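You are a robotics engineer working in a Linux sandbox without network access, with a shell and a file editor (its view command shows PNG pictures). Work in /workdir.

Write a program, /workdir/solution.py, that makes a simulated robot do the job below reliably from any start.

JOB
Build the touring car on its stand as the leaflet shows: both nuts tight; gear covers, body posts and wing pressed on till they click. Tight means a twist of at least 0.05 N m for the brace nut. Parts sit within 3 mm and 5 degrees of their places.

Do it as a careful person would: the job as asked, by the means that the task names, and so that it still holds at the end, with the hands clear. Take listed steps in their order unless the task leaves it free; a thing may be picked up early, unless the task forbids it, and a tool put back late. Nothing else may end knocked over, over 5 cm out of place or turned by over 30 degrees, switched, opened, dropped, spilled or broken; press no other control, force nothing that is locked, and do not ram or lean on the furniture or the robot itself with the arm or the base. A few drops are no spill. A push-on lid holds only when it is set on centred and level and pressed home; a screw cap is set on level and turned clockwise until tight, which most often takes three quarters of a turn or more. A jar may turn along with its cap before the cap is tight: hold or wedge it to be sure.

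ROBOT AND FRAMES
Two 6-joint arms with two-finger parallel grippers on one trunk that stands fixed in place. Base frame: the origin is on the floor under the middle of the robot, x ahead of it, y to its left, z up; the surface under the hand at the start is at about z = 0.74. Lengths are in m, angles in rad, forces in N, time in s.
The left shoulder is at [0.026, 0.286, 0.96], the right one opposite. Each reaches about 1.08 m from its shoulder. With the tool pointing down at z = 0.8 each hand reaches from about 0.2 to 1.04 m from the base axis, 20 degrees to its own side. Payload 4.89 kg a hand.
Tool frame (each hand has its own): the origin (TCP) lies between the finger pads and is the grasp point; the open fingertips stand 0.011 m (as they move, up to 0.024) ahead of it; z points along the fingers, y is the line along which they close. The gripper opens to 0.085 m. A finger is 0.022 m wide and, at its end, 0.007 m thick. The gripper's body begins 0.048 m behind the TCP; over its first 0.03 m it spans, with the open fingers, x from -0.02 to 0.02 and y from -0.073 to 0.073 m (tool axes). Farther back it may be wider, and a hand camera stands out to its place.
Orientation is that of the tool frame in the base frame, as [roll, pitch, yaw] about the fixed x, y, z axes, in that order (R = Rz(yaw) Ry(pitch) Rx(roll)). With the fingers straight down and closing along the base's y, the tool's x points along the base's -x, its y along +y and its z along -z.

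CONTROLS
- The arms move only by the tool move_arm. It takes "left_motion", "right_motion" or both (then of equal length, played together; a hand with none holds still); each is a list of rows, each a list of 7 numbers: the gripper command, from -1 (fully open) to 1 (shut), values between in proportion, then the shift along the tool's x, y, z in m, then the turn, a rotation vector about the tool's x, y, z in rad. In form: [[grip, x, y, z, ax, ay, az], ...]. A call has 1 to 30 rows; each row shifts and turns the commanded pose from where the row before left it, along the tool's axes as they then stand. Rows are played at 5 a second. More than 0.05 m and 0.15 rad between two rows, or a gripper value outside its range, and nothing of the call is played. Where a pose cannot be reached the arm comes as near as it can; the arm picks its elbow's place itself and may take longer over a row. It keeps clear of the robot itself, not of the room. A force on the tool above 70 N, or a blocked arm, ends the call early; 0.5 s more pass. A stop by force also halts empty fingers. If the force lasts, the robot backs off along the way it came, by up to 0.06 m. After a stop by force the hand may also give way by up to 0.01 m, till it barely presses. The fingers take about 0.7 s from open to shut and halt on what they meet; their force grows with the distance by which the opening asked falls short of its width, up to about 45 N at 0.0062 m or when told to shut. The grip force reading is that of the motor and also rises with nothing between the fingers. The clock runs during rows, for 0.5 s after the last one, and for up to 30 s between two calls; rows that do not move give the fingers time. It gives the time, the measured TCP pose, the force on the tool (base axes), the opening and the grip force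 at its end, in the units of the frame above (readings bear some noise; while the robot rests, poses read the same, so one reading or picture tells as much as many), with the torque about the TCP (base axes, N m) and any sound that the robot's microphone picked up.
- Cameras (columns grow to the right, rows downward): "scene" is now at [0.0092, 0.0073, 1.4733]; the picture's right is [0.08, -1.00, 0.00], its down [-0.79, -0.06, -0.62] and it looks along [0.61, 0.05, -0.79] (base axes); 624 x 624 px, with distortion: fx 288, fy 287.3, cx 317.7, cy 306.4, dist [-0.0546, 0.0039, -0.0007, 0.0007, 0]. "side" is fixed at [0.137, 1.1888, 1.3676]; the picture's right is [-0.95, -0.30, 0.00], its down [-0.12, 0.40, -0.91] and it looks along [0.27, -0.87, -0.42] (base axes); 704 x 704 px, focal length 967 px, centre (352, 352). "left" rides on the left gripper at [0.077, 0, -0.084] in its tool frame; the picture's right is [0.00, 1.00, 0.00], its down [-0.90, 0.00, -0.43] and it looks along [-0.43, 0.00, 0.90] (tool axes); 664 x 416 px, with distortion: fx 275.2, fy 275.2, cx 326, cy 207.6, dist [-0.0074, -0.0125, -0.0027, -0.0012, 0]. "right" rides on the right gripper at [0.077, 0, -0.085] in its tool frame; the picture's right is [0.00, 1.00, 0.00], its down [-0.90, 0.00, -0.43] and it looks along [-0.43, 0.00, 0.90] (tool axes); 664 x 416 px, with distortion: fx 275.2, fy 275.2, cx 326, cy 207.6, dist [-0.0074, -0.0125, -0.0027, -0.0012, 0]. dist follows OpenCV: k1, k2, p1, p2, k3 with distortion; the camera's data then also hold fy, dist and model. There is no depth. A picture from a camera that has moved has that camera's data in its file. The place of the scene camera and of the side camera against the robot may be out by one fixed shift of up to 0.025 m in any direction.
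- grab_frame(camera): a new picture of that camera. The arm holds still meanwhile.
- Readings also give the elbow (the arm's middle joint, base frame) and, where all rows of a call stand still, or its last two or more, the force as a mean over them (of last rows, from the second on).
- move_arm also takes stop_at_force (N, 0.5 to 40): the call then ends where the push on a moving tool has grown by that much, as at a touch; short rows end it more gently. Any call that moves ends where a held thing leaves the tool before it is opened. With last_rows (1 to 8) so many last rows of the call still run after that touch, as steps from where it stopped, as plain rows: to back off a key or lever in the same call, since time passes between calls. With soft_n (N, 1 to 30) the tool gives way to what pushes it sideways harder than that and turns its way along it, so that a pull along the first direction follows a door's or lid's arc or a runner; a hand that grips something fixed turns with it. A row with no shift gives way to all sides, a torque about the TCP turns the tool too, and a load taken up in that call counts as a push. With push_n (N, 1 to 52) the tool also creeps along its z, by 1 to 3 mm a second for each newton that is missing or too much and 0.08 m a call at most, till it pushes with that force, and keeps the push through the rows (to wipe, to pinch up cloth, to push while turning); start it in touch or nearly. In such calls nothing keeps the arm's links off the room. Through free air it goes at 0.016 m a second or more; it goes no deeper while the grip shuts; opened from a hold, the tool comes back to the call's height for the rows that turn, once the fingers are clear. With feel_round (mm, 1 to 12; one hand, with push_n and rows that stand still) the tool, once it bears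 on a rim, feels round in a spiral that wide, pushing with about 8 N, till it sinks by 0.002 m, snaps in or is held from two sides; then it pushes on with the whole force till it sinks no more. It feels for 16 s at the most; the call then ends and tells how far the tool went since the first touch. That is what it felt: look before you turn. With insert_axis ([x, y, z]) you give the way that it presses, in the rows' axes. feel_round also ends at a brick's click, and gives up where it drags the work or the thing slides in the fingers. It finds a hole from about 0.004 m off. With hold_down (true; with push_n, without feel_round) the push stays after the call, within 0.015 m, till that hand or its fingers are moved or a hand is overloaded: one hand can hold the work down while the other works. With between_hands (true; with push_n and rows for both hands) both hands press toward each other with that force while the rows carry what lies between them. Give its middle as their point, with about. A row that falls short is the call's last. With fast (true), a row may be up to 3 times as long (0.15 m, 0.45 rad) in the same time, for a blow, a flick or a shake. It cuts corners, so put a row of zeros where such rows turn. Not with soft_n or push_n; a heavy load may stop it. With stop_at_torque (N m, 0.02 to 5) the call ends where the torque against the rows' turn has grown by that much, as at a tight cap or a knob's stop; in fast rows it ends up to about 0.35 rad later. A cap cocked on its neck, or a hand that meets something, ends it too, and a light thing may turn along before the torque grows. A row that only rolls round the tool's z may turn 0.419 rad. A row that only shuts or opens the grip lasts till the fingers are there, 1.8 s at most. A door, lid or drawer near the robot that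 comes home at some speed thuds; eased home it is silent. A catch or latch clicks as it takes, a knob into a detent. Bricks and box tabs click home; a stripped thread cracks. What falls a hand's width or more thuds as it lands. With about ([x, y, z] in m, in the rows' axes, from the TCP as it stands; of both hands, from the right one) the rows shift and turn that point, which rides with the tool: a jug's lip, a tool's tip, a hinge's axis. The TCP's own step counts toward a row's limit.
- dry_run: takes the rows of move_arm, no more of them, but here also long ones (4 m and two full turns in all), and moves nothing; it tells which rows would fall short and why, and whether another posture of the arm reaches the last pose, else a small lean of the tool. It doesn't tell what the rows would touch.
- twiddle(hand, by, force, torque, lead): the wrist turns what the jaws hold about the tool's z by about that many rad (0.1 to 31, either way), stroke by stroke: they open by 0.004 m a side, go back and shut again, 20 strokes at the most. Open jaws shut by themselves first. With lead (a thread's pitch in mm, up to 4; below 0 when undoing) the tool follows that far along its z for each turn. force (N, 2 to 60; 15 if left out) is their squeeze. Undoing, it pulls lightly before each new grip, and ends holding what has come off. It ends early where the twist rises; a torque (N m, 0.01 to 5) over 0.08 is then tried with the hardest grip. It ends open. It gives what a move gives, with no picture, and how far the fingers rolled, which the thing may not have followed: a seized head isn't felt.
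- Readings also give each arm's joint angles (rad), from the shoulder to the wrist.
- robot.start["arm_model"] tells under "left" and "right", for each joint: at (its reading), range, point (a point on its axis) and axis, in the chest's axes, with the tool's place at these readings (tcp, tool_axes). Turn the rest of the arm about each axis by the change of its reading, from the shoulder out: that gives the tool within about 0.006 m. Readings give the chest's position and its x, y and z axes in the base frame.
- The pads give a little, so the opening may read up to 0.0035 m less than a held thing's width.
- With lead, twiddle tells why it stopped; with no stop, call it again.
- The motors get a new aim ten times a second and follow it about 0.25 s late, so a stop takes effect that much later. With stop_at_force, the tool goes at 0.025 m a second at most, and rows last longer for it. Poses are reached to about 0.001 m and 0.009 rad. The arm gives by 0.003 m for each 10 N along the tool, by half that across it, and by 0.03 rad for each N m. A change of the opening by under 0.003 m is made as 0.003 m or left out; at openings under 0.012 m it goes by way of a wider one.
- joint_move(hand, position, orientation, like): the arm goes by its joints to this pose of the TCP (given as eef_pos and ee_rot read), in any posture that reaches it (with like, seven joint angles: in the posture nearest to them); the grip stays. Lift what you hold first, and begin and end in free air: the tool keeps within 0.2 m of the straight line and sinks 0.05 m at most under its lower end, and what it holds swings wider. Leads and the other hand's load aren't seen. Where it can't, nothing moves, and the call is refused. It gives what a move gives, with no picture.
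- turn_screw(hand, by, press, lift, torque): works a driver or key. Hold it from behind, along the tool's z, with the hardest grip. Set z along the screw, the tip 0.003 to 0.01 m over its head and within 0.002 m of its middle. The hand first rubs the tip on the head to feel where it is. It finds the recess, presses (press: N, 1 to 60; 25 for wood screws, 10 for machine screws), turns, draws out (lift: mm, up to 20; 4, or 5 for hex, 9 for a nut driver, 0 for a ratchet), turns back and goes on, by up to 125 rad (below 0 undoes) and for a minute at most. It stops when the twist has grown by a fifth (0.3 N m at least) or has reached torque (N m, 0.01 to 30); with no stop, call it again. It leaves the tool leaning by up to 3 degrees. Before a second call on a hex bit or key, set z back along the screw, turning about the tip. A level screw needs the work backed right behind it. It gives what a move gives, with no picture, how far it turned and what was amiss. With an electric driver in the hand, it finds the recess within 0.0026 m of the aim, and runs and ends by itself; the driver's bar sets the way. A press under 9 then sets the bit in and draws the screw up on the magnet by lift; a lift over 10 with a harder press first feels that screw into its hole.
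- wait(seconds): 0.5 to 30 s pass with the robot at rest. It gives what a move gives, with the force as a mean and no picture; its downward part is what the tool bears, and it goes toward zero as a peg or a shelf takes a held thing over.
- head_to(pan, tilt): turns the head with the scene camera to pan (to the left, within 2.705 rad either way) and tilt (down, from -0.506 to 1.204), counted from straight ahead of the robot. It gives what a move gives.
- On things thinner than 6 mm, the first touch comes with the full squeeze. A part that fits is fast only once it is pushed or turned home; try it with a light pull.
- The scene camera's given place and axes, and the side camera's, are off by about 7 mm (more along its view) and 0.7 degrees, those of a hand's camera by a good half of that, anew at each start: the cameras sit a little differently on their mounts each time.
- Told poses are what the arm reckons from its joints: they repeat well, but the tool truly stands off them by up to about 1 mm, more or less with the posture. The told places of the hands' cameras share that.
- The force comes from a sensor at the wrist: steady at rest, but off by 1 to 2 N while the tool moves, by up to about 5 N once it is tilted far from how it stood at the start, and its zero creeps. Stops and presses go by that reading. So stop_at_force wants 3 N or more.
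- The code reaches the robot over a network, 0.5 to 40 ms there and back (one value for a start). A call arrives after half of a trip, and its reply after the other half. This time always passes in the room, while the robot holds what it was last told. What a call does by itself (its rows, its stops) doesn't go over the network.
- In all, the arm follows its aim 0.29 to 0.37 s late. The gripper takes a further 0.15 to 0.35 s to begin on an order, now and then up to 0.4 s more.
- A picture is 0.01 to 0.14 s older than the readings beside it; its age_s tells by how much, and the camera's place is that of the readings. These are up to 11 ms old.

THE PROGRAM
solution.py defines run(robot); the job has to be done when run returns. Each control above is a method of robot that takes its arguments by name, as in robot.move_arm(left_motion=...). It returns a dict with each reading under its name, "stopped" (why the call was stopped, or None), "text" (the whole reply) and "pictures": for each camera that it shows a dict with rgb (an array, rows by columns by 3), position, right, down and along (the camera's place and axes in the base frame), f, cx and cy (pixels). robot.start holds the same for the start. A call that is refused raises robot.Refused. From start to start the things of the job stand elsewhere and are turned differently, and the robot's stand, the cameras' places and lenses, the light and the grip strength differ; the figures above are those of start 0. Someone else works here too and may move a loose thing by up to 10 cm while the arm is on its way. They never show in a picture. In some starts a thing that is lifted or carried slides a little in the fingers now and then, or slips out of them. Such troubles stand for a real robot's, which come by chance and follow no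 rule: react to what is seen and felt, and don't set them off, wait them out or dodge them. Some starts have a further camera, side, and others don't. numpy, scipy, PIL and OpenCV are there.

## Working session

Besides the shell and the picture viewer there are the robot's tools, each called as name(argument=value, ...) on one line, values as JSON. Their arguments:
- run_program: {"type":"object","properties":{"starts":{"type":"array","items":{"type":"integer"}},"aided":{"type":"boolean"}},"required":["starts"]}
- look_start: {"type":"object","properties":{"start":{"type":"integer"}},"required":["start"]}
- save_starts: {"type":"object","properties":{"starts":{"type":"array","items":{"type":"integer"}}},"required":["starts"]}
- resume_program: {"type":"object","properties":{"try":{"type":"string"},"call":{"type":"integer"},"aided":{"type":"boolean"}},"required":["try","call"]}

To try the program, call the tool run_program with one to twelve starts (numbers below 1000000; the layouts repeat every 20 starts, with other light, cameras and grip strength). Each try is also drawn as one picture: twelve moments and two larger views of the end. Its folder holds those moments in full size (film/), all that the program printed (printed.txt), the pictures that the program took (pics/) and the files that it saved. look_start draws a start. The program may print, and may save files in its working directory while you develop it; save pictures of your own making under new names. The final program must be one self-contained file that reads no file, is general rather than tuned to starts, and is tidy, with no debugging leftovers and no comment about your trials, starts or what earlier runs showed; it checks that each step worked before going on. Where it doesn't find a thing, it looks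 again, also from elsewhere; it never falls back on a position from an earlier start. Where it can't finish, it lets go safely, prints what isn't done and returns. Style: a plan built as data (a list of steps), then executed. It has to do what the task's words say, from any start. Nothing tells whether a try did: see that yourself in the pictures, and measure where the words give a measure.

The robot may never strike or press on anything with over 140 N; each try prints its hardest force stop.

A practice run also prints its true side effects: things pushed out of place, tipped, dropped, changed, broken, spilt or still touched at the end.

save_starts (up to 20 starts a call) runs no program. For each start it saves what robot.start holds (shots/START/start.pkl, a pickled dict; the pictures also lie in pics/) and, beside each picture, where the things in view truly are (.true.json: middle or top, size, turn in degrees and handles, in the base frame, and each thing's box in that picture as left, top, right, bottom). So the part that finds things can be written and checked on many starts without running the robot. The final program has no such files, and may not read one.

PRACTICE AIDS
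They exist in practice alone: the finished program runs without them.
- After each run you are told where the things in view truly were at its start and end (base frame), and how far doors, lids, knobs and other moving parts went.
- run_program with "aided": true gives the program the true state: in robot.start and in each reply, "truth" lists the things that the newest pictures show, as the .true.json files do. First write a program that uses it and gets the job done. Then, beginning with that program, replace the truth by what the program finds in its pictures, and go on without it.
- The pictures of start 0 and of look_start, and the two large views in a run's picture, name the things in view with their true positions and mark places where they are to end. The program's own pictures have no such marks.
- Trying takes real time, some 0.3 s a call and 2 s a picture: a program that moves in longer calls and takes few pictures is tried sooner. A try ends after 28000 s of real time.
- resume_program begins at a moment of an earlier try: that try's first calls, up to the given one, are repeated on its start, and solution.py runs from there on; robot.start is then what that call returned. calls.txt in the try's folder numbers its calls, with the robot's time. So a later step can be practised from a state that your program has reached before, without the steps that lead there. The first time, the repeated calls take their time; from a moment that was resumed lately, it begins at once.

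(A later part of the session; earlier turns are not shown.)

```bash
cd /workdir && wc -l src/*.py && cat src/a_geom.py src/b_shapes.py src/c_kinds.py
```

```text
   241 src/a_geom.py
   135 src/b_shapes.py
    89 src/c_kinds.py
   161 src/c_view.py
   180 src/d_hand.py
   273 src/e_find.py
   237 src/f_grasp.py
   202 src/g_scout.py
   275 src/h_build.py
    58 src/x_debug.py
    48 src/z_plan.py
  1899 total
import functools
import itertools
import math
from dataclasses import dataclass

import cv2
import numpy as np
from scipy.optimize import least_squares
from scipy.spatial import ConvexHull, KDTree
from scipy.spatial.transform import Rotation

# ---------------------------------------------------------------------------
# Poses are 4 x 4 matrices; lengths are in mm, angles in rad.
# ---------------------------------------------------------------------------

X, Y, Z = np.eye(3)
DEG = math.pi / 180


def unit(v):
    return v / np.linalg.norm(v, axis=-1, keepdims=True)


def cross(a, b):
    return np.array([a[1] * b[2] - a[2] * b[1], a[2] * b[0] - a[0] * b[2], a[0] * b[1] - a[1] * b[0]])


def turn(axis, angle):
    return cv2.Rodrigues(np.asarray(axis, float) * angle)[0]


def rotvec(rot):
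    return Rotation.from_matrix(rot[:3, :3]).as_rotvec()


def pose_of(at=(0, 0, 0), rot=None):
    pose = np.eye(4)
    pose[:3, 3] = at
    if rot is not None:
        pose[:3, :3] = rot
    return pose


def inverse(pose):
    return pose_of(-pose[:3, :3].T @ pose[:3, 3], pose[:3, :3].T)


def moved(pose, points):
    return np.asarray(points, float) @ pose[:3, :3].T + pose[:3, 3]


def shifted(pose, by):
    return pose_of(pose[:3, 3] + by, pose[:3, :3])


def nudged(pose, step):
    """The pose after a shift step[:3] and a turn step[3:], both in its own axes."""
    return pose @ pose_of(step[:3], turn(step[3:], 1.0))


def offset(start, end):
    """The step that nudges start onto end."""
    between = inverse(start) @ end
    return np.r_[between[:3, 3], rotvec(between)]


def heading(pose):
    return math.atan2(pose[1, 0], pose[0, 0])


def angle_between(a, b):
    return math.atan2(math.hypot(*cross(a, b)), np.dot(a, b))


def swing(a, b):
    """The least rotation that takes direction a to direction b."""
    axis = np.cross(a, b)
    if np.linalg.norm(axis) < 1e-9:
        axis = np.cross(a, X if abs(a[0]) < 0.9 else Y)
    return turn(unit(axis), angle_between(a, b))


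# ---------------------------------------------------------------------------
# Shapes: unions of convex solids
# ---------------------------------------------------------------------------

@dataclass
class Solid:
    corners: np.ndarray
    colour: str
    traced: bool = True  # its edges show well in pictures


def box(xs, ys, zs, colour, traced=True):
    return Solid(np.array(list(itertools.product(xs, ys, zs)), float), colour, traced)


def prism(outline, axis, span, colour, traced=True):
    """A convex outline drawn out along axis 0, 1 or 2."""
    return Solid(np.array([np.insert(np.array(p, float), axis, s) for p in outline for s in span]), colour, traced)


def rod(axis, centre, profile, colour, traced=True):
    """A turned solid; profile lists (place along the axis, diameter)."""
    sides = 24 if max(d for _, d in profile) > 9 else 16
    angles = np.arange(sides) * 2 * math.pi / sides
    ring = np.c_[np.cos(angles), np.sin(angles)] / (1 + math.cos(math.pi / sides))
    return Solid(np.vstack([np.insert(ring * d + centre, axis, s, axis=1) for s, d in profile]), colour, traced)


def mirrored(solids, axis):
    flip = 1 - 2 * np.eye(3)[axis]
    return solids + [Solid(s.corners * flip, s.colour, s.traced) for s in solids]


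def within(points, low, high):
    inside = (points > low) & (points < high)
    return points[inside[:, 0] & inside[:, 1] & inside[:, 2]]


def faces_and_edges(corners):
    """The face planes of a convex solid and its edges (two ends, two faces)."""
    hull = ConvexHull(corners)
    same = np.abs(hull.equations[:, None] - hull.equations[None]).max(axis=2) < 1e-6
    first, face = np.unique(same.argmax(axis=1), return_inverse=True)
    edges = [(*corners[np.delete(hull.simplices[i], k)], face[i], face[j])
             for i, around in enumerate(hull.neighbors) for k, j in enumerate(around) if face[i] < face[j]]
    return hull.equations[first], edges


class Shape:
    """Convex solids with sample points along their edges; marks are rings drawn on a face."""

    def __init__(self, solids, marks=(), spacing=1.5):
        self.solids = solids
        self.corners = np.vstack([s.corners for s in solids])
        ends = np.cumsum([0] + [len(s.corners) for s in solids])
        self.spans = [slice(a, b) for a, b in zip(ends, ends[1:])]
        self.low, self.high = self.corners.min(axis=0), self.corners.max(axis=0)
        self.middle = (self.low + self.high) / 2
        self.radius = np.linalg.norm(self.corners - self.middle, axis=1).max()
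        planes, samples, self.first_plane = [], [], []
        for k, solid in enumerate(solids):
            faces, edges = faces_and_edges(solid.corners)
            self.first_plane.append(len(planes))
            for a, b, i, j in edges if solid.traced else ():
                length = np.linalg.norm(b - a)
                count = max(1, round(length / spacing))
                shared = [*(b - a) / length, *faces[i, :3], *faces[j, :3], k, len(planes) + i, len(planes) + j]
                samples += [[*point, *shared] for point in a + np.outer((np.arange(count) + 0.5) / count, b - a)]
            planes += list(faces)
        self.planes = np.array(planes)
        self.faces = np.split(self.planes, self.first_plane[1:])
        self.centres = np.array([s.corners.mean(axis=0) for s in solids])
        self.radii = np.array([np.linalg.norm(s.corners - c, axis=1).max() for s, c in zip(solids, self.centres)])
        self.bounds = np.array([(s.corners.min(axis=0), s.corners.max(axis=0)) for s in solids])
        samples = np.array(samples).reshape(-1, 15)
        samples = samples[~self._seams(samples)]
        for centre, normal, diameter in marks:
            frame = swing(Z, np.array(normal, float))
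            rim = [np.r_[centre + frame @ [math.cos(a), math.sin(a), 0] * diameter / 2,
                         frame @ [-math.sin(a), math.cos(a), 0], normal, np.zeros(3), -1, -1, -1]
                   for a in np.arange(0, 2 * math.pi, spacing / diameter)]
            samples = np.vstack([samples, rim])
        self.points, self.tangents, self.normals_a, self.normals_b = np.split(samples[:, :12], 4, axis=1)
        self.outline = np.vstack([self.corners, self.points])
        self.owner = samples[:, 12].astype(int)
        self.plane_ids = samples[:, 13:].astype(int)
        self.rounded = np.einsum('ij,ij->i', self.normals_a, self.normals_b) > math.cos(24 * DEG)

    def _seams(self, samples):
        """Which samples lie where one face runs on flush into another of the same colour."""
        points, tangents, first, second = np.split(samples[:, :12], 4, axis=1)
        colours = np.array([s.colour for s in self.solids])
        alike = colours[samples[:, 12].astype(int)][:, None] == colours[None]
        seam = self.distances(points).min(axis=1, initial=1) < -0.05
        for normal, other in ((first, second), (second, first)):
            onward = np.cross(tangents, normal)
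            onward *= np.sign(np.einsum('ij,ij->i', onward, other))[:, None]
            under = (self.distances(points + 0.2 * onward - 0.03 * normal) < 0) & alike
            over = self.distances(points + 0.2 * onward + 0.03 * normal) < 0
            seam |= under.any(axis=1) & ~over.any(axis=1)
        return seam

    def distances(self, points):
        """A lower bound of the signed distance from each point to each solid."""
        return np.maximum.reduceat(points @ self.planes[:, :3].T + self.planes[:, 3], self.first_plane, axis=1)

    def nearest(self, points, limit):
        """The least of these distances, or the limit."""
        points = within(points, self.low - limit, self.high + limit)
        least = limit
        if len(points):
            close = (self.bounds[:, 0] < points.max(axis=0) + limit) & (self.bounds[:, 1] > points.min(axis=0) - limit)
            for k in np.flatnonzero(close.all(axis=1)):
                near = within(points, self.bounds[k, 0] - limit, self.bounds[k, 1] + limit)
                if len(near):
                    least = min(least, (self.faces[k][:, :3] @ near.T + self.faces[k][:, 3:]).max(axis=0).min())
        return least

    def hides(self, eye, points, slack=0.4):
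        """Which points lie behind a solid as seen from the eye."""
        rays, to_solids = points - eye, self.centres - eye
        lengths = np.linalg.norm(rays, axis=1)
        cones = np.sqrt(np.maximum(np.sum(to_solids ** 2, axis=1) - self.radii ** 2, 0))
        passing = to_solids @ rays.T >= np.where(cones > 0, cones, -np.inf)[:, None] * lengths
        hidden = np.zeros(len(points), bool)
        for k in np.flatnonzero(passing.any(axis=1)):
            index, planes = np.flatnonzero(passing[k] & ~hidden), self.faces[k]
            slope = planes[:, :3] @ rays[index].T + 1e-12
            crossing = -(planes[:, :3] @ eye + planes[:, 3] + 0.02)[:, None] / slope
            enter, leave = np.where(slope < 0, crossing, 0).max(axis=0), np.where(slope > 0, crossing, 9).min(axis=0)
            hidden[index] = (enter < leave) & (enter < 1 - slack / lengths[index])
        return hidden

    def edges_seen(self, eye):
        """The indices of the samples that make an edge in a picture taken from the eye."""
        rays = unit(self.points - eye)
        a = np.einsum('ij,ij->i', rays, self.normals_a) < 0
        b = np.einsum('ij,ij->i', rays, self.normals_b) < 0
        lengthwise = np.abs(np.einsum('ij,ij->i', rays, self.tangents)) > 0.95
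        index = np.flatnonzero(np.where(self.rounded, a != b, a | b) & ~lengthwise)
        return index[~self.hides(eye, self.points[index])]


def gap(shape, pose, things, limit, enough=0):
    """The least distance, up to the limit, between the shape at that pose and the things (shape, pose).
    An overlap is negative and is measured only until it is deeper than enough."""
    least, to_shape = limit, inverse(pose)
    between = to_shape @ np.array([at for _, at in things])
    middles, halves = np.array([(other.middle, other.high - other.middle) for other, _ in things]).swapaxes(0, 1)[..., None]
    apart = np.abs((between[:, :3, :3] @ middles)[..., 0] + between[:, :3, 3] - shape.middle)
    spare = apart - (np.abs(between[:, :3, :3]) @ halves)[..., 0] - (shape.high - shape.middle)
    for k in np.flatnonzero(spare.max(axis=1) < limit):
        other = things[k][0]
        least = min(least, shape.nearest(moved(between[k], other.points), max(least, 0)))
        if least >= enough:
            least = min(least, other.nearest(moved(inverse(between[k]), shape.outline), max(least, 0)))
        if least < enough:
            break
    return least
# ---------------------------------------------------------------------------
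# The kit. The car's frame lies on the mat under the chassis: x to the rear, z up.
# ---------------------------------------------------------------------------

PLATE = 22.0


def rounded(a, b, corner):
    return [(sx * (a - dx), sy * (b - dy)) for sx in (-1, 1) for sy in (-1, 1) for dx, dy in ((0, corner), (corner, 0))]


def block(a, b, top, colour, chamfer=1.5):
    """A box with a chamfer round its foot."""
    levels = ((chamfer, 0), (0, chamfer), (0, top))
    return Solid(np.array([(sx * (a - c), sy * (b - c), z) for sx in (-1, 1) for sy in (-1, 1) for c, z in levels]), colour)


def tray(x, y, length, width):
    section = ((0, 0), (0, 4.5), (1.5, 6), (2.4, 6), (2.4, 0))
    wall = lambda centre, half, side: [(centre + side * (half + out), PLATE + up) for out, up in section]
    a, b = length / 2, width / 2
    return ([prism(wall(y, b, side), 0, (x - a - 2.4, x + a + 2.4), 'black') for side in (-1, 1)]
            + [prism(wall(x, a, side), 1, (y - b, y + b), 'black') for side in (-1, 1)])


def chassis_shape():
    plate = [prism(outline, 2, (18.4, PLATE), 'white') for outline in (
        [(sx * x, sy * y) for sx in (-1, 1) for sy in (-1, 1) for x, y in ((70.6, 54), (87.6, 22))],
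        [(x, s * 22) for s in (-1, 1) for x in (-130, -87.6)],
        [(x, s * y) for s in (-1, 1) for x, y in ((-130, 22), (-142, 30), (-160, 30))],
        [(x, s * y) for s in (-1, 1) for x, y in ((87.6, 22), (140, 22), (160, 10))])]
    gearbox = mirrored([box((77, 93.5), (12.2, 17), (PLATE, 51.5), 'black'),
                        box((93.5, 106.5), (12.2, 17), (PLATE, 35.5), 'black'),
                        box((106.5, 123), (12.2, 17), (PLATE, 51.5), 'black'),
                        box((77, 80.5), (4.5, 12.2), (PLATE, 51.5), 'black')], 1)
    gearbox += [box((77, 80.5), (-4.5, 4.5), (PLATE, 37), 'black'),
                box((120, 123), (-12.2, 12.2), (PLATE, 51.5), 'black'),
                rod(2, (131, 0), [(PLATE, 9), (61.5, 9)], 'red'),
                rod(2, (131, 0), [(61.5, 5.5), (74.5, 5.5)], 'white')]
    studs = [solid for x in (-32, 60) for solid in (rod(2, (x, -35), [(PLATE, 9), (40.3, 9)], 'red'),
                                                    rod(2, (x, -35), [(40.3, 4), (53, 4)], 'white'))]
    cradle = [box((x - 2.8, x + 2.8), ys, (PLATE, top), 'red') for x in (16, 44)
              for ys, top in (((9.1, 12.6), 44), ((12.6, 41.6), 27.5), ((41.6, 45.1), 44))]
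    cradle += [box(xs, (20.1, 34.1), (PLATE, 33), 'red') for xs in ((4.5, 7.5), (52.5, 55.5))]
    ends = mirrored([rod(2, (-151.5, 16), [(PLATE, 5.6), (40, 5.6)], 'black')], 1)
    ends += [box((146.2, 157.8), (-9, 9), (PLATE, 51), 'black'), box((149.7, 154.3), (-5.7, 5.7), (51, 62), 'black')]
    trays = tray(14, -35, 73.2, 31.2) + tray(-56, -35, 21.2, 27.2) + tray(-55.3, 33, 16.4, 33.2) + tray(-16.5, 33, 31.2, 27.2)
    return Shape(plate + mirrored(gearbox, 0) + studs + cradle + ends + trays, spacing=2)


def fixture_shape():
    """What stands fixed on the mat: the stand with its pegs, and the rests and chocks for loose parts."""
    def lump(x, y, length, width, top):
        return box((x - length / 2, x + length / 2), (y - width / 2, y + width / 2), (0, top), 'grey')

    stand = [lump(40, 57.5, 12, 4, 21), lump(90, 29, 5, 5, 21)]
    chocks = [lump(x, 70, 5, 18, 3) for x in (225.5, 259)]
    paired = mirrored(stand + chocks, 1) + [lump(90, -130, 6, 28, 8), lump(322, -20, 4, 4, 4)]
    brace_rests = [lump(x, -197, 6, 20, 8) for x in (-197.5, -133)]
    cradle = [lump(x, y, 5, width, top) for x in (114, 142) for y, width, top in ((-213.5, 3.5, 19), (-197.5, 28.5, 3), (-181.5, 3.5, 19))]
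    shaft_rests = [lump(x, -198, 6, 13, 20) for x in (208, 339)]
    return Shape(mirrored(paired, 0) + brace_rests + cradle + shaft_rests + [lump(0, 0, 114, 60, 19)], spacing=2)


def holes(places, faces, diameter):
    return [((*place, z), normal, diameter) for place in places for z, normal in zip(faces, (-Z, Z))]


CHASSIS, FIXTURES = chassis_shape(), fixture_shape()
MAT = box((-352, 352), (-245, 92), (-8, 0), 'grey', traced=False)
ROOM = Shape([MAT, box((-900, 1500), (-700, 400), (-60, -8), 'green', traced=False),  # table
              prism([(122, -8), (240, 208), (340, -8)], 0, (-168, 168), 'white'),  # leaflet
              box((-900, 1500), (380, 500), (-8, 900), 'white', traced=False),  # wall
              box((-400, 400), (200, 380), (480, 900), 'grey', traced=False),  # shelf
              box((545, 1500), (-60, 380), (-8, 70), 'grey', traced=False),  # the next table's things
              box((545, 1500), (120, 380), (70, 250), 'white', traced=False)], spacing=8)

SHAPES = dict(
    battery=Shape([block(36, 15, 19, 'purple')]),
    brace=Shape([prism(rounded(54, 7, 1.5), 2, (0, 4), 'yellow'), box((-18, 18), (-4, 4), (4, 12), 'yellow')],
                holes([(-46, 0), (46, 0)], (0, 4), 5)),
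    nut=Shape([rod(2, (0, 0), [(0, 10), (3, 10)], 'brass'), rod(2, (0, 0), [(3, 16), (13, 16)], 'brass')],
              holes([(0, 0)], (0, 13), 4.2), spacing=1),
    control=Shape([box((-15, 15), (-13, 13), (0, 8.5), 'black'), box((-15, 15), (-13, 13), (8.5, 11.5), 'green')]
                  + [box((-15, 15), (y - 0.9, y + 0.9), (11.5, 20), 'green') for y in np.linspace(-11.6, 11.6, 7)]),
    servo=Shape([box((-7.5, 7.5), (-16, 16), (0, 27), 'blue'), rod(2, (0, -10), [(27, 11), (30, 11)], 'black'),
                 prism([(4, -14), (4, -6), (-15, -8), (-15, -12)], 2, (30, 32.5), 'white')]),
    receiver=Shape([block(10, 13, 16, 'white')]),
    motor=Shape([rod(0, (0, 0), [(-22, 28), (-15, 28)], 'black'), rod(0, (0, 0), [(-15, 28), (22, 28)], 'white'),
                 rod(0, (0, 0), [(22, 3), (26, 3)], 'white'), rod(0, (0, 0), [(26, 17.5), (32, 17.5)], 'brass')]),
    axle=Shape([rod(1, (0, 0), [(-3, 25.5), (3, 25.5)], 'cream')]
               + mirrored([rod(1, (0, 0), [(3, 22), (9.5, 22), (11, 19.5)], 'cream'),
                           rod(1, (0, 0), [(11, 12), (17, 12)], 'white'), rod(1, (0, 0), [(17, 6), (58, 6)], 'white'),
                           rod(1, (0, 0), [(58, 54), (61, 60), (79, 60), (82, 54)], 'black')], 1),
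               [((0, s * y, 0), (0, s * out, 0), 46) for s in (-1, 1) for y, out in ((58, -1), (82, 1))]),
    shaft=Shape([rod(0, (0, 0), [(-76, 6), (56, 6)], 'red'), rod(0, (0, 0), [(56, 36.5), (62, 36.5)], 'white'),
                 rod(0, (0, 0), [(62, 6), (76, 6)], 'red')]
                + mirrored([rod(0, (0, 0), [(76, 8), (81, 8)], 'white'),
                            rod(0, (0, 0), [(81, 10.5), (82, 10.5), (86, 6)], 'grey')], 0)),
    cover=Shape([box((-26, 26), (-20, 20), (10, 12.5), 'orange')]
                + mirrored([box((-26, 26), (17.5, 20), (0, 10), 'orange')], 1)
                + mirrored([box((23.5, 26), (-17.5, 17.5), (0, 10), 'orange')], 0)),
    deck=Shape([prism(rounded(140, 11, 3), 2, (0, 3), 'black'), box((-20, 20), (-5, 5), (3, 13), 'green')],
               holes([(-131, 0), (131, 0)], (0, 3), 6.5), spacing=2),
    post=Shape([rod(2, (0, 0), [(0, 13), (19, 13), (20, 11)], 'white'), rod(2, (0, 0), [(20, 6.4), (32, 5.2)], 'white')],
               [((0, 0, 0), -Z, 7)], spacing=1),
    wing=Shape([box((-5.6, 7), (-9.3, 9.3), (0, 21), 'teal'),
                prism([(-9, 21), (-9, 27.5), (21, 33), (21, 29)], 1, (-48, 48), 'teal')]
               + mirrored([prism([(-10, 18.7), (-10, 29.6), (22.5, 36.8), (22.5, 18.7)], 1, (48, 50), 'teal')], 1)),
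    bumper=Shape([prism([(-16.2, 0)] + [(x, s * y) for s in (-1, 1) for x, y in
                                        ((-12.6, 27), (-3, 44), (0, 46), (8.5, 46), (11, 43.5))], 2, (0, 16), 'grey')],
                 holes([(0, -16), (0, 16)], (0, 16), 7)),
)


def tip_reach(opening):
    """How far the fingertips stand ahead of the TCP."""
    return math.sqrt(57.5 ** 2 - (opening / 2 - 5.5) ** 2) - 33


@functools.cache
def gripper_shape(opening):
    """Fingers and palm in the tool's frame."""
    tip, pad = tip_reach(opening), opening / 2
    finger = [box((-11, 11), (pad, pad + 7.5), (tip - 37.5, tip), 'black'),
              prism([(pad + 7.5, tip - 6), (pad + 13, tip - 6), (pad + 32, tip - 43), (pad + 7.5, tip - 43)],
                    0, (-8, 8), 'black'),
              prism([(pad, tip - 37.5), (pad + 32, tip - 41), (pad + 32, tip - 55), (42, -75), (0, -75), (0, -48)],
                    0, (-20, 20), 'black')]
    return Shape(mirrored(finger, 1), spacing=3)


WRIST_SHAPE = Shape([rod(2, (0, 0), [(-150, 90), (-104, 80), (-70, 76)], 'black'),
                     rod(2, (0, 0), [(-300, 100), (-150, 90)], 'black'),
                     box((-57, 100), (-15, 15), (-121, -84), 'black')], spacing=8)
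@dataclass(eq=False)
class Kind:
    """A sort of part. key is the colour it is noticed by; spin is the axis it is round about, if any;
    twin says that a half turn about its z leaves it the same."""
    name: str
    key: str
    spin: np.ndarray = None
    twin: bool = False
    plain: bool = False
    count: int = 1

    def __post_init__(self):
        self.shape = SHAPES[self.name]
        hulls = [ConvexHull(s.corners) for s in self.shape.solids]
        keyed = np.array([h.area * (s.colour == self.key) for h, s in zip(hulls, self.shape.solids)])
        self.key_point = np.average(self.shape.centres, axis=0, weights=keyed)
        self.key_area = keyed.sum() / 4
        self.mass_point = np.average(self.shape.centres, axis=0, weights=[h.volume for h in hulls])
        self.ups = self.resting_ways()

    def resting_ways(self):
        """The directions that can point up while the part lies still, upright first."""
        around = np.array([np.cos(np.arange(24) * 15 * DEG), np.sin(np.arange(24) * 15 * DEG), np.zeros(24)])
        ups = [Z]
        for plane in faces_and_edges(self.shape.corners)[0]:
            foot = self.shape.corners[self.shape.corners @ plane[:3] + plane[3] > -0.3]
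            wide = ((foot - self.mass_point) @ swing(Z, plane[:3]) @ around).max(axis=0).min() > 0.4
            if wide and all(self.apart(-plane[:3], up) > 12 * DEG for up in ups):
                ups.append(-plane[:3])
        return ups

    def apart(self, a, b):
        """The angle between two directions of the part, as far as its symmetry tells them apart."""
        if self.spin is not None:
            return abs(angle_between(a, self.spin) - angle_between(b, self.spin))
        return min(angle_between(a, b * flip) for flip in ([1, 1, 1], [-1, -1, 1])[:1 + self.twin])

    def resting(self, up, yaw, place):
        """The pose in which the part lies with its key point over the place."""
        rot = turn(Z, yaw) @ swing(up, Z)
        x, y, _ = rot @ self.key_point
        return pose_of(place - np.array([x, y, (self.shape.corners @ up).min()]), rot)


KINDS = {kind.name: kind for kind in (
    Kind('axle', 'cream', spin=Y, twin=True, count=2), Kind('deck', 'green', twin=True), Kind('shaft', 'red', spin=X),
    Kind('battery', 'purple', twin=True, plain=True), Kind('wing', 'teal'), Kind('cover', 'orange', twin=True, count=2),
    Kind('brace', 'yellow', twin=True), Kind('servo', 'blue'), Kind('control', 'green', twin=True),
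    Kind('motor', 'white', spin=X), Kind('bumper', 'grey', plain=True), Kind('nut', 'brass', spin=Z, count=2),
    Kind('receiver', 'white', twin=True, plain=True), Kind('post', 'white', spin=Z, count=2))}


@dataclass(eq=False)
class Part:
    """One part. Its pose is in the base frame while it is loose and in the car's once it is fitted;
    it is None while the part is in a hand or has not been found."""
    kind: Kind
    pose: np.ndarray = None
    fitted: bool = False
    last_seen: np.ndarray = None


class Bench:
    """What is known of the workplace. The mat's frame is the car's, but stays put when the chassis shifts."""

    def __init__(self, car):
        self.car = car
        self.mat = pose_of(car[:3, 3], turn(Z, heading(car)))
        self.parts = [Part(kind) for kind in KINDS.values() for _ in range(kind.count)]

    def things(self, but=None):
        """The shapes on the mat with their poses."""
        return [(CHASSIS, self.car), (FIXTURES, self.mat)] + [
            (part.kind.shape, self.car @ part.pose if part.fitted else part.pose)
            for part in self.parts if part.pose is not None and part is not but]

    def obstacles(self, but=None):
        return [(ROOM, self.mat)] + self.things(but)

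    def level(self, points):
        """The height of the mat or the table under the points."""
        low, high = MAT.corners.min(axis=0), MAT.corners.max(axis=0)
        local = moved(inverse(self.mat), points)
        return self.mat[2, 3] + low[2] * ((local < low + 4) | (local > high - 4))[..., :2].any(axis=-1)

    def holds(self, place):
        """Whether a part of the kit can lie there."""
        x, y, _ = moved(inverse(self.mat), place)
        return abs(x) < 530 and -300 < y < (125 if abs(x) < 175 else 260)
```

```bash
cd /workdir && cat src/d_hand.py src/z_plan.py src/x_debug.py
```

```text
# ---------------------------------------------------------------------------
# The arms
# ---------------------------------------------------------------------------

DOWN = np.diag([-1.0, 1.0, -1.0])
OPEN = 85.0


class Trouble(Exception):
    """A step did not go as planned."""


class Lost(Trouble):
    """Trying the step again would not help."""


@dataclass(eq=False)
class Load:
    """A held part, its pose in the tool's frame, and the grasp that it was taken with."""
    part: Part
    pose: np.ndarray
    grasp: 'Grasp'


class Hand:
    """One arm with its gripper and camera. Rows add up on the commanded pose, which is kept in aim."""

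    WRIST, ASIDE, LINK, REACH, ROLL = 242, 134, 100, 800, 2.98

    def __init__(self, robot, side):
        self.robot, self.side = robot, side
        self.sign = 1 if side == 'left' else -1
        start = robot.start
        self.base = (np.array(start['chest position']) + start['arm_model'][side]['point'][0]) * 1000
        self.read(start)
        self.aim = self.pose
        self.asked, self.load = OPEN, None
        self.home = pose_of((420, self.sign * 600, 1080), DOWN)
        self.told_mount = inverse(self.pose) @ told_pose(start['pictures'][side])
        self.mount, self.calibrated = self.told_mount, False
        self.mat_colour = np.array([146, 151, 141], np.float32)

    def read(self, reply):
        value = lambda name: np.array(reply[f'{self.side}_{name}'])
        self.pose = pose_of(value('eef_pos') * 1000, Rotation.from_euler('xyz', value('ee_rot')).as_matrix())
        self.opening = float(value('opening')) * 1000
        self.force = value('mean force' if f'{self.side}_mean force' in reply else 'ft_force')
        self.text = reply.get('text', '')

    def wrist(self, position, along):
        """The tool's axes with the last joint at zero."""
        x, y, _ = position - self.WRIST * along - self.base
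        bearing = math.atan2(y, x) + self.sign * math.asin(min(1, self.ASIDE / math.hypot(x, y)))
        back = unit(cross((-math.sin(bearing), math.cos(bearing), 0), along))
        return np.array([back, cross(along, back), along]).T

    def posture(self, pose):
        """How far the arm is stretched, the height of its wrist and the angle of its last joint."""
        position, along = pose[:3, 3], pose[:3, 2]
        frame = self.wrist(position, along)
        joint = position - self.WRIST * along + self.LINK * frame[:, 0]
        stretch = math.sqrt(max(0, np.sum(np.square(joint - self.base)) - self.ASIDE ** 2))
        return stretch, joint[2], heading(frame.T @ pose[:3, :3])

    def reaches(self, pose, floor):
        """Whether the arm gets to the pose, with its wrist well above the floor and not far on the other's side."""
        stretch, height, roll = self.posture(pose)
        return 200 < stretch < self.REACH and height > floor + 122 and abs(roll) < self.ROLL and self.sign * pose[1, 3] > -330

    def strain(self, pose):
        """A cost for poses near the limits of the arm or on the other's side."""
        stretch, _, roll = self.posture(pose)
        return 0.03 * max(0, stretch - self.REACH + 50) + max(0, abs(roll) - 2.2) + 0.005 * max(0, 60 - self.sign * pose[1, 3])

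    def drawn_in(self, pose):
        """The pose, brought toward the shoulder as far as is needed to reach it."""
        while self.posture(pose)[0] > self.REACH + 5:
            pose = shifted(pose, 5 * unit(self.base - pose[:3, 3]) * [1, 1, 0])
        return pose

    def line(self, start, goal, step=40):
        """Poses along a straight line; the last joint turns the way that stays within its range."""
        way, tilt = goal[:3, 3] - start[:3, 3], rotvec(swing(start[:3, 2], goal[:3, 2]))
        roll, length = self.posture(start)[2], np.linalg.norm(way)
        spin = self.posture(goal)[2] - roll
        count = max(1, math.ceil(max(length / step, (abs(spin) + np.linalg.norm(tilt)) / 0.13 + length / 60)))
        poses = []
        for t in np.arange(1, count + 1) / count:
            position = start[:3, 3] + t * way
            poses.append(pose_of(position, self.wrist(position, turn(tilt, t) @ start[:3, 2]) @ turn(Z, roll + t * spin)))
        return poses

    def rows(self, poses):
        rows = []
        for pose in poses:
            step = offset(self.aim, pose)
            rows.append([1 - 2 * self.asked / OPEN, *(step[:3] / 1000).tolist(), *step[3:].tolist()])
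            self.aim = pose
        return rows

    def play(self, poses, **options):
        """Runs through the poses; tells whether the arm was stopped on the way."""
        for first in range(0, len(poses), 30):
            reply = self.robot.move_arm(**{f'{self.side}_motion': self.rows(poses[first:first + 30])}, **options)
            self.read(reply)
            error = offset(self.aim, self.pose)
            if (reply['stopped'] and options.get('stop_at_force') != 3) or 'heard' in self.text: note('   ', self.side, heard(reply), self.force)  #dbg
            if reply['stopped']:
                self.aim = self.pose
            elif np.linalg.norm(error[:3]) < 1.2:
                self.aim = nudged(self.aim, 0.2 * error)
            if self.load and self.opening < self.asked + 1:
                part, self.load = self.load.part, None
                part.last_seen = self.pose[:3, 3]
                raise Trouble(f'the {part.kind.name} slipped out of the fingers')
            if reply['stopped']:
                return True
        return False

    def follow(self, poses, tolerance=5):
        """Moves through free air and comes to rest at the last pose."""
        if self.play(poses + poses[-1:]) or np.linalg.norm(self.pose[:3, 3] - poses[-1][:3, 3]) > tolerance:
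            note('    short by', self.pose[:3, 3] - poses[-1][:3, 3], self.posture(poses[-1]), self.text[-300:])  #dbg
            self.aim = self.pose
            raise Trouble(f'the {self.side} arm did not get where it was sent')

    def go(self, goal):
        self.follow(self.line(self.aim, goal))

    def creep(self, goal, force, step=5, still=0):
        """Moves slowly to the goal and rests for so many rows; tells whether the push grew by that force on the way."""
        return self.play(self.line(self.aim, goal, step) + [goal] * still, stop_at_force=force)

    def corrected(self, goal):
        """The aim that brings the tool nearest to the goal; the arm goes in steps of 1 mm and half a degree."""
        shift, spin = goal[:3, 3] - self.pose[:3, 3], rotvec(goal @ inverse(self.pose)) / (0.5 * DEG)
        return pose_of(self.aim[:3, 3] + np.rint(shift), turn(np.rint(spin), 0.5 * DEG) @ self.aim[:3, :3])

    def settle(self, goal):
        if np.abs(offset(self.aim, aim := self.corrected(goal))).max() > 1e-6:
            self.creep(aim, 8)

    def feel(self, reach, push):
        """Feels round for the hole while pushing down, then stops pushing."""
        reply = self.robot.move_arm(**{f'{self.side}_motion': self.rows([self.aim] * 5)}, feel_round=reach, push_n=push,
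                                    insert_axis=(-self.aim[2, :3]).tolist())
        before = self.pose  #dbg
        self.read(reply)
        note('    feel', reach, push, self.pose[:3, 3] - before[:3, 3], self.force, str(reply['stopped']).split('hand): ')[-1][:60], [l.split(':')[-1] for l in self.text.split('\n') if 'first touch' in l or 'heard' in l])  #dbg
        self.aim = self.pose

    def grip(self, opening):
        self.asked = min(max(opening, 0), OPEN)
        self.play([self.aim] * 3)

    def twiddle(self, by, torque):
        """Screws the held nut down; gives how far the fingers rolled and whether the twist rose to the torque."""
        reply = self.robot.twiddle(hand=self.side, by=by, force=15, torque=torque, lead=1.0)
        self.read(reply)
        self.aim, self.asked = self.pose, self.opening
        return abs(reply['fingers rolled']), 'torque' in (reply['stopped'] or '')

    def look(self):
        return View(self.robot.grab_frame(camera=self.side)['pictures'][self.side], self)

    def body(self, pose):
        """The shapes of the hand and its load with the tool at that pose."""
        load = [(self.load.part.kind.shape, pose @ self.load.pose)] if self.load else []
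        return [(gripper_shape(round(self.asked)), pose), (WRIST_SHAPE, pose)] + load

    def view_pose(self, target, bearing, slant, distance):
        """The tool pose that has the target in the clear part of the picture, seen from the given distance
        along a ray that is slanted from straight down toward the bearing."""
        ray = turn(Z, bearing) @ turn(Y, -slant) @ np.c_[Y, X, -Z]
        return pose_of(target - distance * ray[:, 2], ray @ turn(X, -15 * DEG)) @ inverse(self.mount)

    def leaned(self, pose, pivot):
        """The pose, then the same leaned ever farther about the pivot, the way that lengthens the reach."""
        axis = unit(np.cross(pivot - self.base, Z))
        return [pose_of(pivot, turn(axis, lean * DEG)) @ shifted(pose, -pivot) for lean in range(0, 45, 6)]
# ---------------------------------------------------------------------------
# The leaflet
# ---------------------------------------------------------------------------

PLAN = [
    Seat('battery', (14, -35, 22), entry=6),
    Seat('brace', (14, -35, 41), entry=12),
    Seat('nut', (-32, -35, 45), entry=8, proud=6.3, screwed=True),
    Seat('nut', (60, -35, 45), entry=8, proud=6.3, screwed=True),
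    Seat('control', (-16.5, 33, 22), entry=6),
    Seat('servo', (-55.3, 33, 22), entry=6),
    Seat('receiver', (-56, -35, 22), entry=6),
    Seat('motor', (30, 27.1, 41.6), entry=14),
    Seat('axle', (-100, 0, 41.6), entry=18),
    Seat('axle', (100, 0, 41.6), entry=18),
    Seat('shaft', (0, 0, 41.5), entry=15),
    Seat('cover', (-100, 0, 46.75), entry=5, proud=2),
    Seat('cover', (100, 0, 46.75), entry=5, proud=2),
    Press('covers', ((-100, 59.25, 0), (100, 59.25, 0)), clicks=2),
    Seat('deck', (0, 0, 61.5), entry=13, push=4),
    Seat('post', (-131, 0, 64.5), entry=10, proud=2, push=5),
    Seat('post', (131, 0, 64.5), entry=10, proud=2, push=5),
    Press('posts', ((-131, 96.5, 0), (131, 96.5, 0)), clicks=2),
    Seat('wing', (152, 0, 51), entry=11, proud=2, push=5),
    Press('wing', ((-95, 64.5, 0), (155, 80.7, 10)), clicks=1),
    Seat('bumper', (-151.5, 0, 22), entry=18, push=5, dodge=(-6, 0)),
]


def run(robot):
    builder, to_do = Builder(robot), list(PLAN)
    watch(robot, builder)  #dbg
    try:
        builder.take_stock()
        while to_do:
            note(to_do[0])  #dbg
            (builder.put if isinstance(to_do[0], Seat) else builder.press)(to_do[0])
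            to_do.pop(0)
        print('The car is built.')
    except (Trouble, robot.Refused) as trouble:
        print(f'Stopped: {trouble}. Not done: {"; ".join(map(str, to_do))}.')
    finally:  #dbg
        store()  #dbg
    try:
        builder.leave()
    except (Trouble, robot.Refused) as trouble:
        print(f'The hands could not be taken clear: {trouble}.')
    last_look(builder)  #dbg
import pickle, time, copy
STATE = dict(clock=0, calls=0, log=[], file=None, builder=None)
def fmt(v):
    if isinstance(v, (float, np.floating)): return f'{v:.2f}' if abs(v) < 10 else f'{v:.1f}'
    if isinstance(v, np.ndarray): return '[' + ' '.join(f'{x:.1f}' for x in v.ravel()) + ']'
    if isinstance(v, (list, tuple)): return '(' + ' '.join(fmt(x) for x in v) + ')'
    return str(v)
def note(*a):
    if STATE['file']: print(f"{STATE['calls']:4d} {STATE['clock']:5.0f}", *map(fmt, a), file=STATE['file'], flush=True)
def heard(reply): return [l for l in reply['text'].split('\n') if 'heard' in l or 'stopped' in l]
def where(bench, kind, pose):
    p = inverse(bench.mat) @ pose
    return moved(p, kind.shape.middle), round(angle_between(p[:3, 2], Z) / DEG), round(heading(p) / DEG)
def slid(kind, tool, a, b):
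    a, b = inverse(tool) @ a, inverse(tool) @ b
    return moved(b, kind.shape.middle) - moved(a, kind.shape.middle), rotvec(b @ inverse(a))[1] / DEG
def describe(m):
    g = m.grasp.tool; tip = g[:3, 3] + g[:3, 2] * tip_reach(m.grasp.width)
    return (f"{m.hand.side} {'aside' if m.aside else 'seat'} c{m.grasp.cost:.1f} w{m.grasp.width:.0f}+{m.opening - m.grasp.width:.0f}/{m.release - m.grasp.width:.0f}"
            f" tip{fmt(tip)} lean {lean(m.pose @ g) / DEG:.0f}/{lean(m.target @ g) / DEG:.0f} pull {np.linalg.norm(m.pull):.0f}")
def shape_name(shape):
    return 'CHASSIS' if shape is CHASSIS else 'FIXTURES' if shape is FIXTURES else [n for n, s in SHAPES.items() if s is shape][0]
def keep(tag, views, items):
    b = STATE['builder']
    if b is None: return
    if len(STATE['log']) % 10 == 9: store(False)
    STATE['log'].append(dict(tag=tag, call=STATE['calls'], views=[v.info for v in views], items=[(shape_name(s), p) for s, p in items],
        car=b.bench.car, mat=b.bench.mat, parts=[(p.kind.name, p.pose, p.fitted) for p in b.bench.parts],
        hands={h.side: dict(mount=h.mount, told_mount=h.told_mount, mat_colour=h.mat_colour, pose=h.pose, asked=h.asked) for h in b.hands}))
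def store(say=True):
    pickle.dump(dict(log=STATE['log'], start={k: v for k, v in STATE['start'].items()}), open('log.pkl', 'wb'))
    if say: note('cpu', time.process_time(), 'real', time.time() - STATE['t0'])
def watch(robot, builder):
    STATE.update(file=open('notes.txt', 'w'), builder=builder, start=robot.start, t0=time.time())
    class Spy:
        start, Refused = robot.start, robot.Refused
        def __getattr__(self, name):
            def call(**k):
                r = getattr(robot, name)(**k); STATE['calls'] += 1; STATE['clock'] = r.get('clock', STATE['clock']); return r
            return call
    for h in builder.hands: h.robot = Spy()
    old = View.__init__
    def init(self, picture, hand):
        old(self, picture, hand)
        self.info = dict(call=STATE['calls'], side=hand.side, opening=hand.opening, picture={k: v for k, v in picture.items() if k != 'rgb'})
    View.__init__ = init
    import builtins
    def tee(*a, **k):
        builtins.print(*a, **k)
        if 'file' not in k: note('!!', *a)
    globals()['print'] = tee
def last_look(builder):
    try:
        c = builder.bench.car[:3, 3] + 50 * Z; h = builder.hands[0]
        keep('end', builder.look_from(h, [builder.outlook(h, c, b, s, 250) for b, s in ((0, 45), (0, 0), (-60, 45))]), builder.bench.things())
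        builder.park(h)
    finally:
        store()
```

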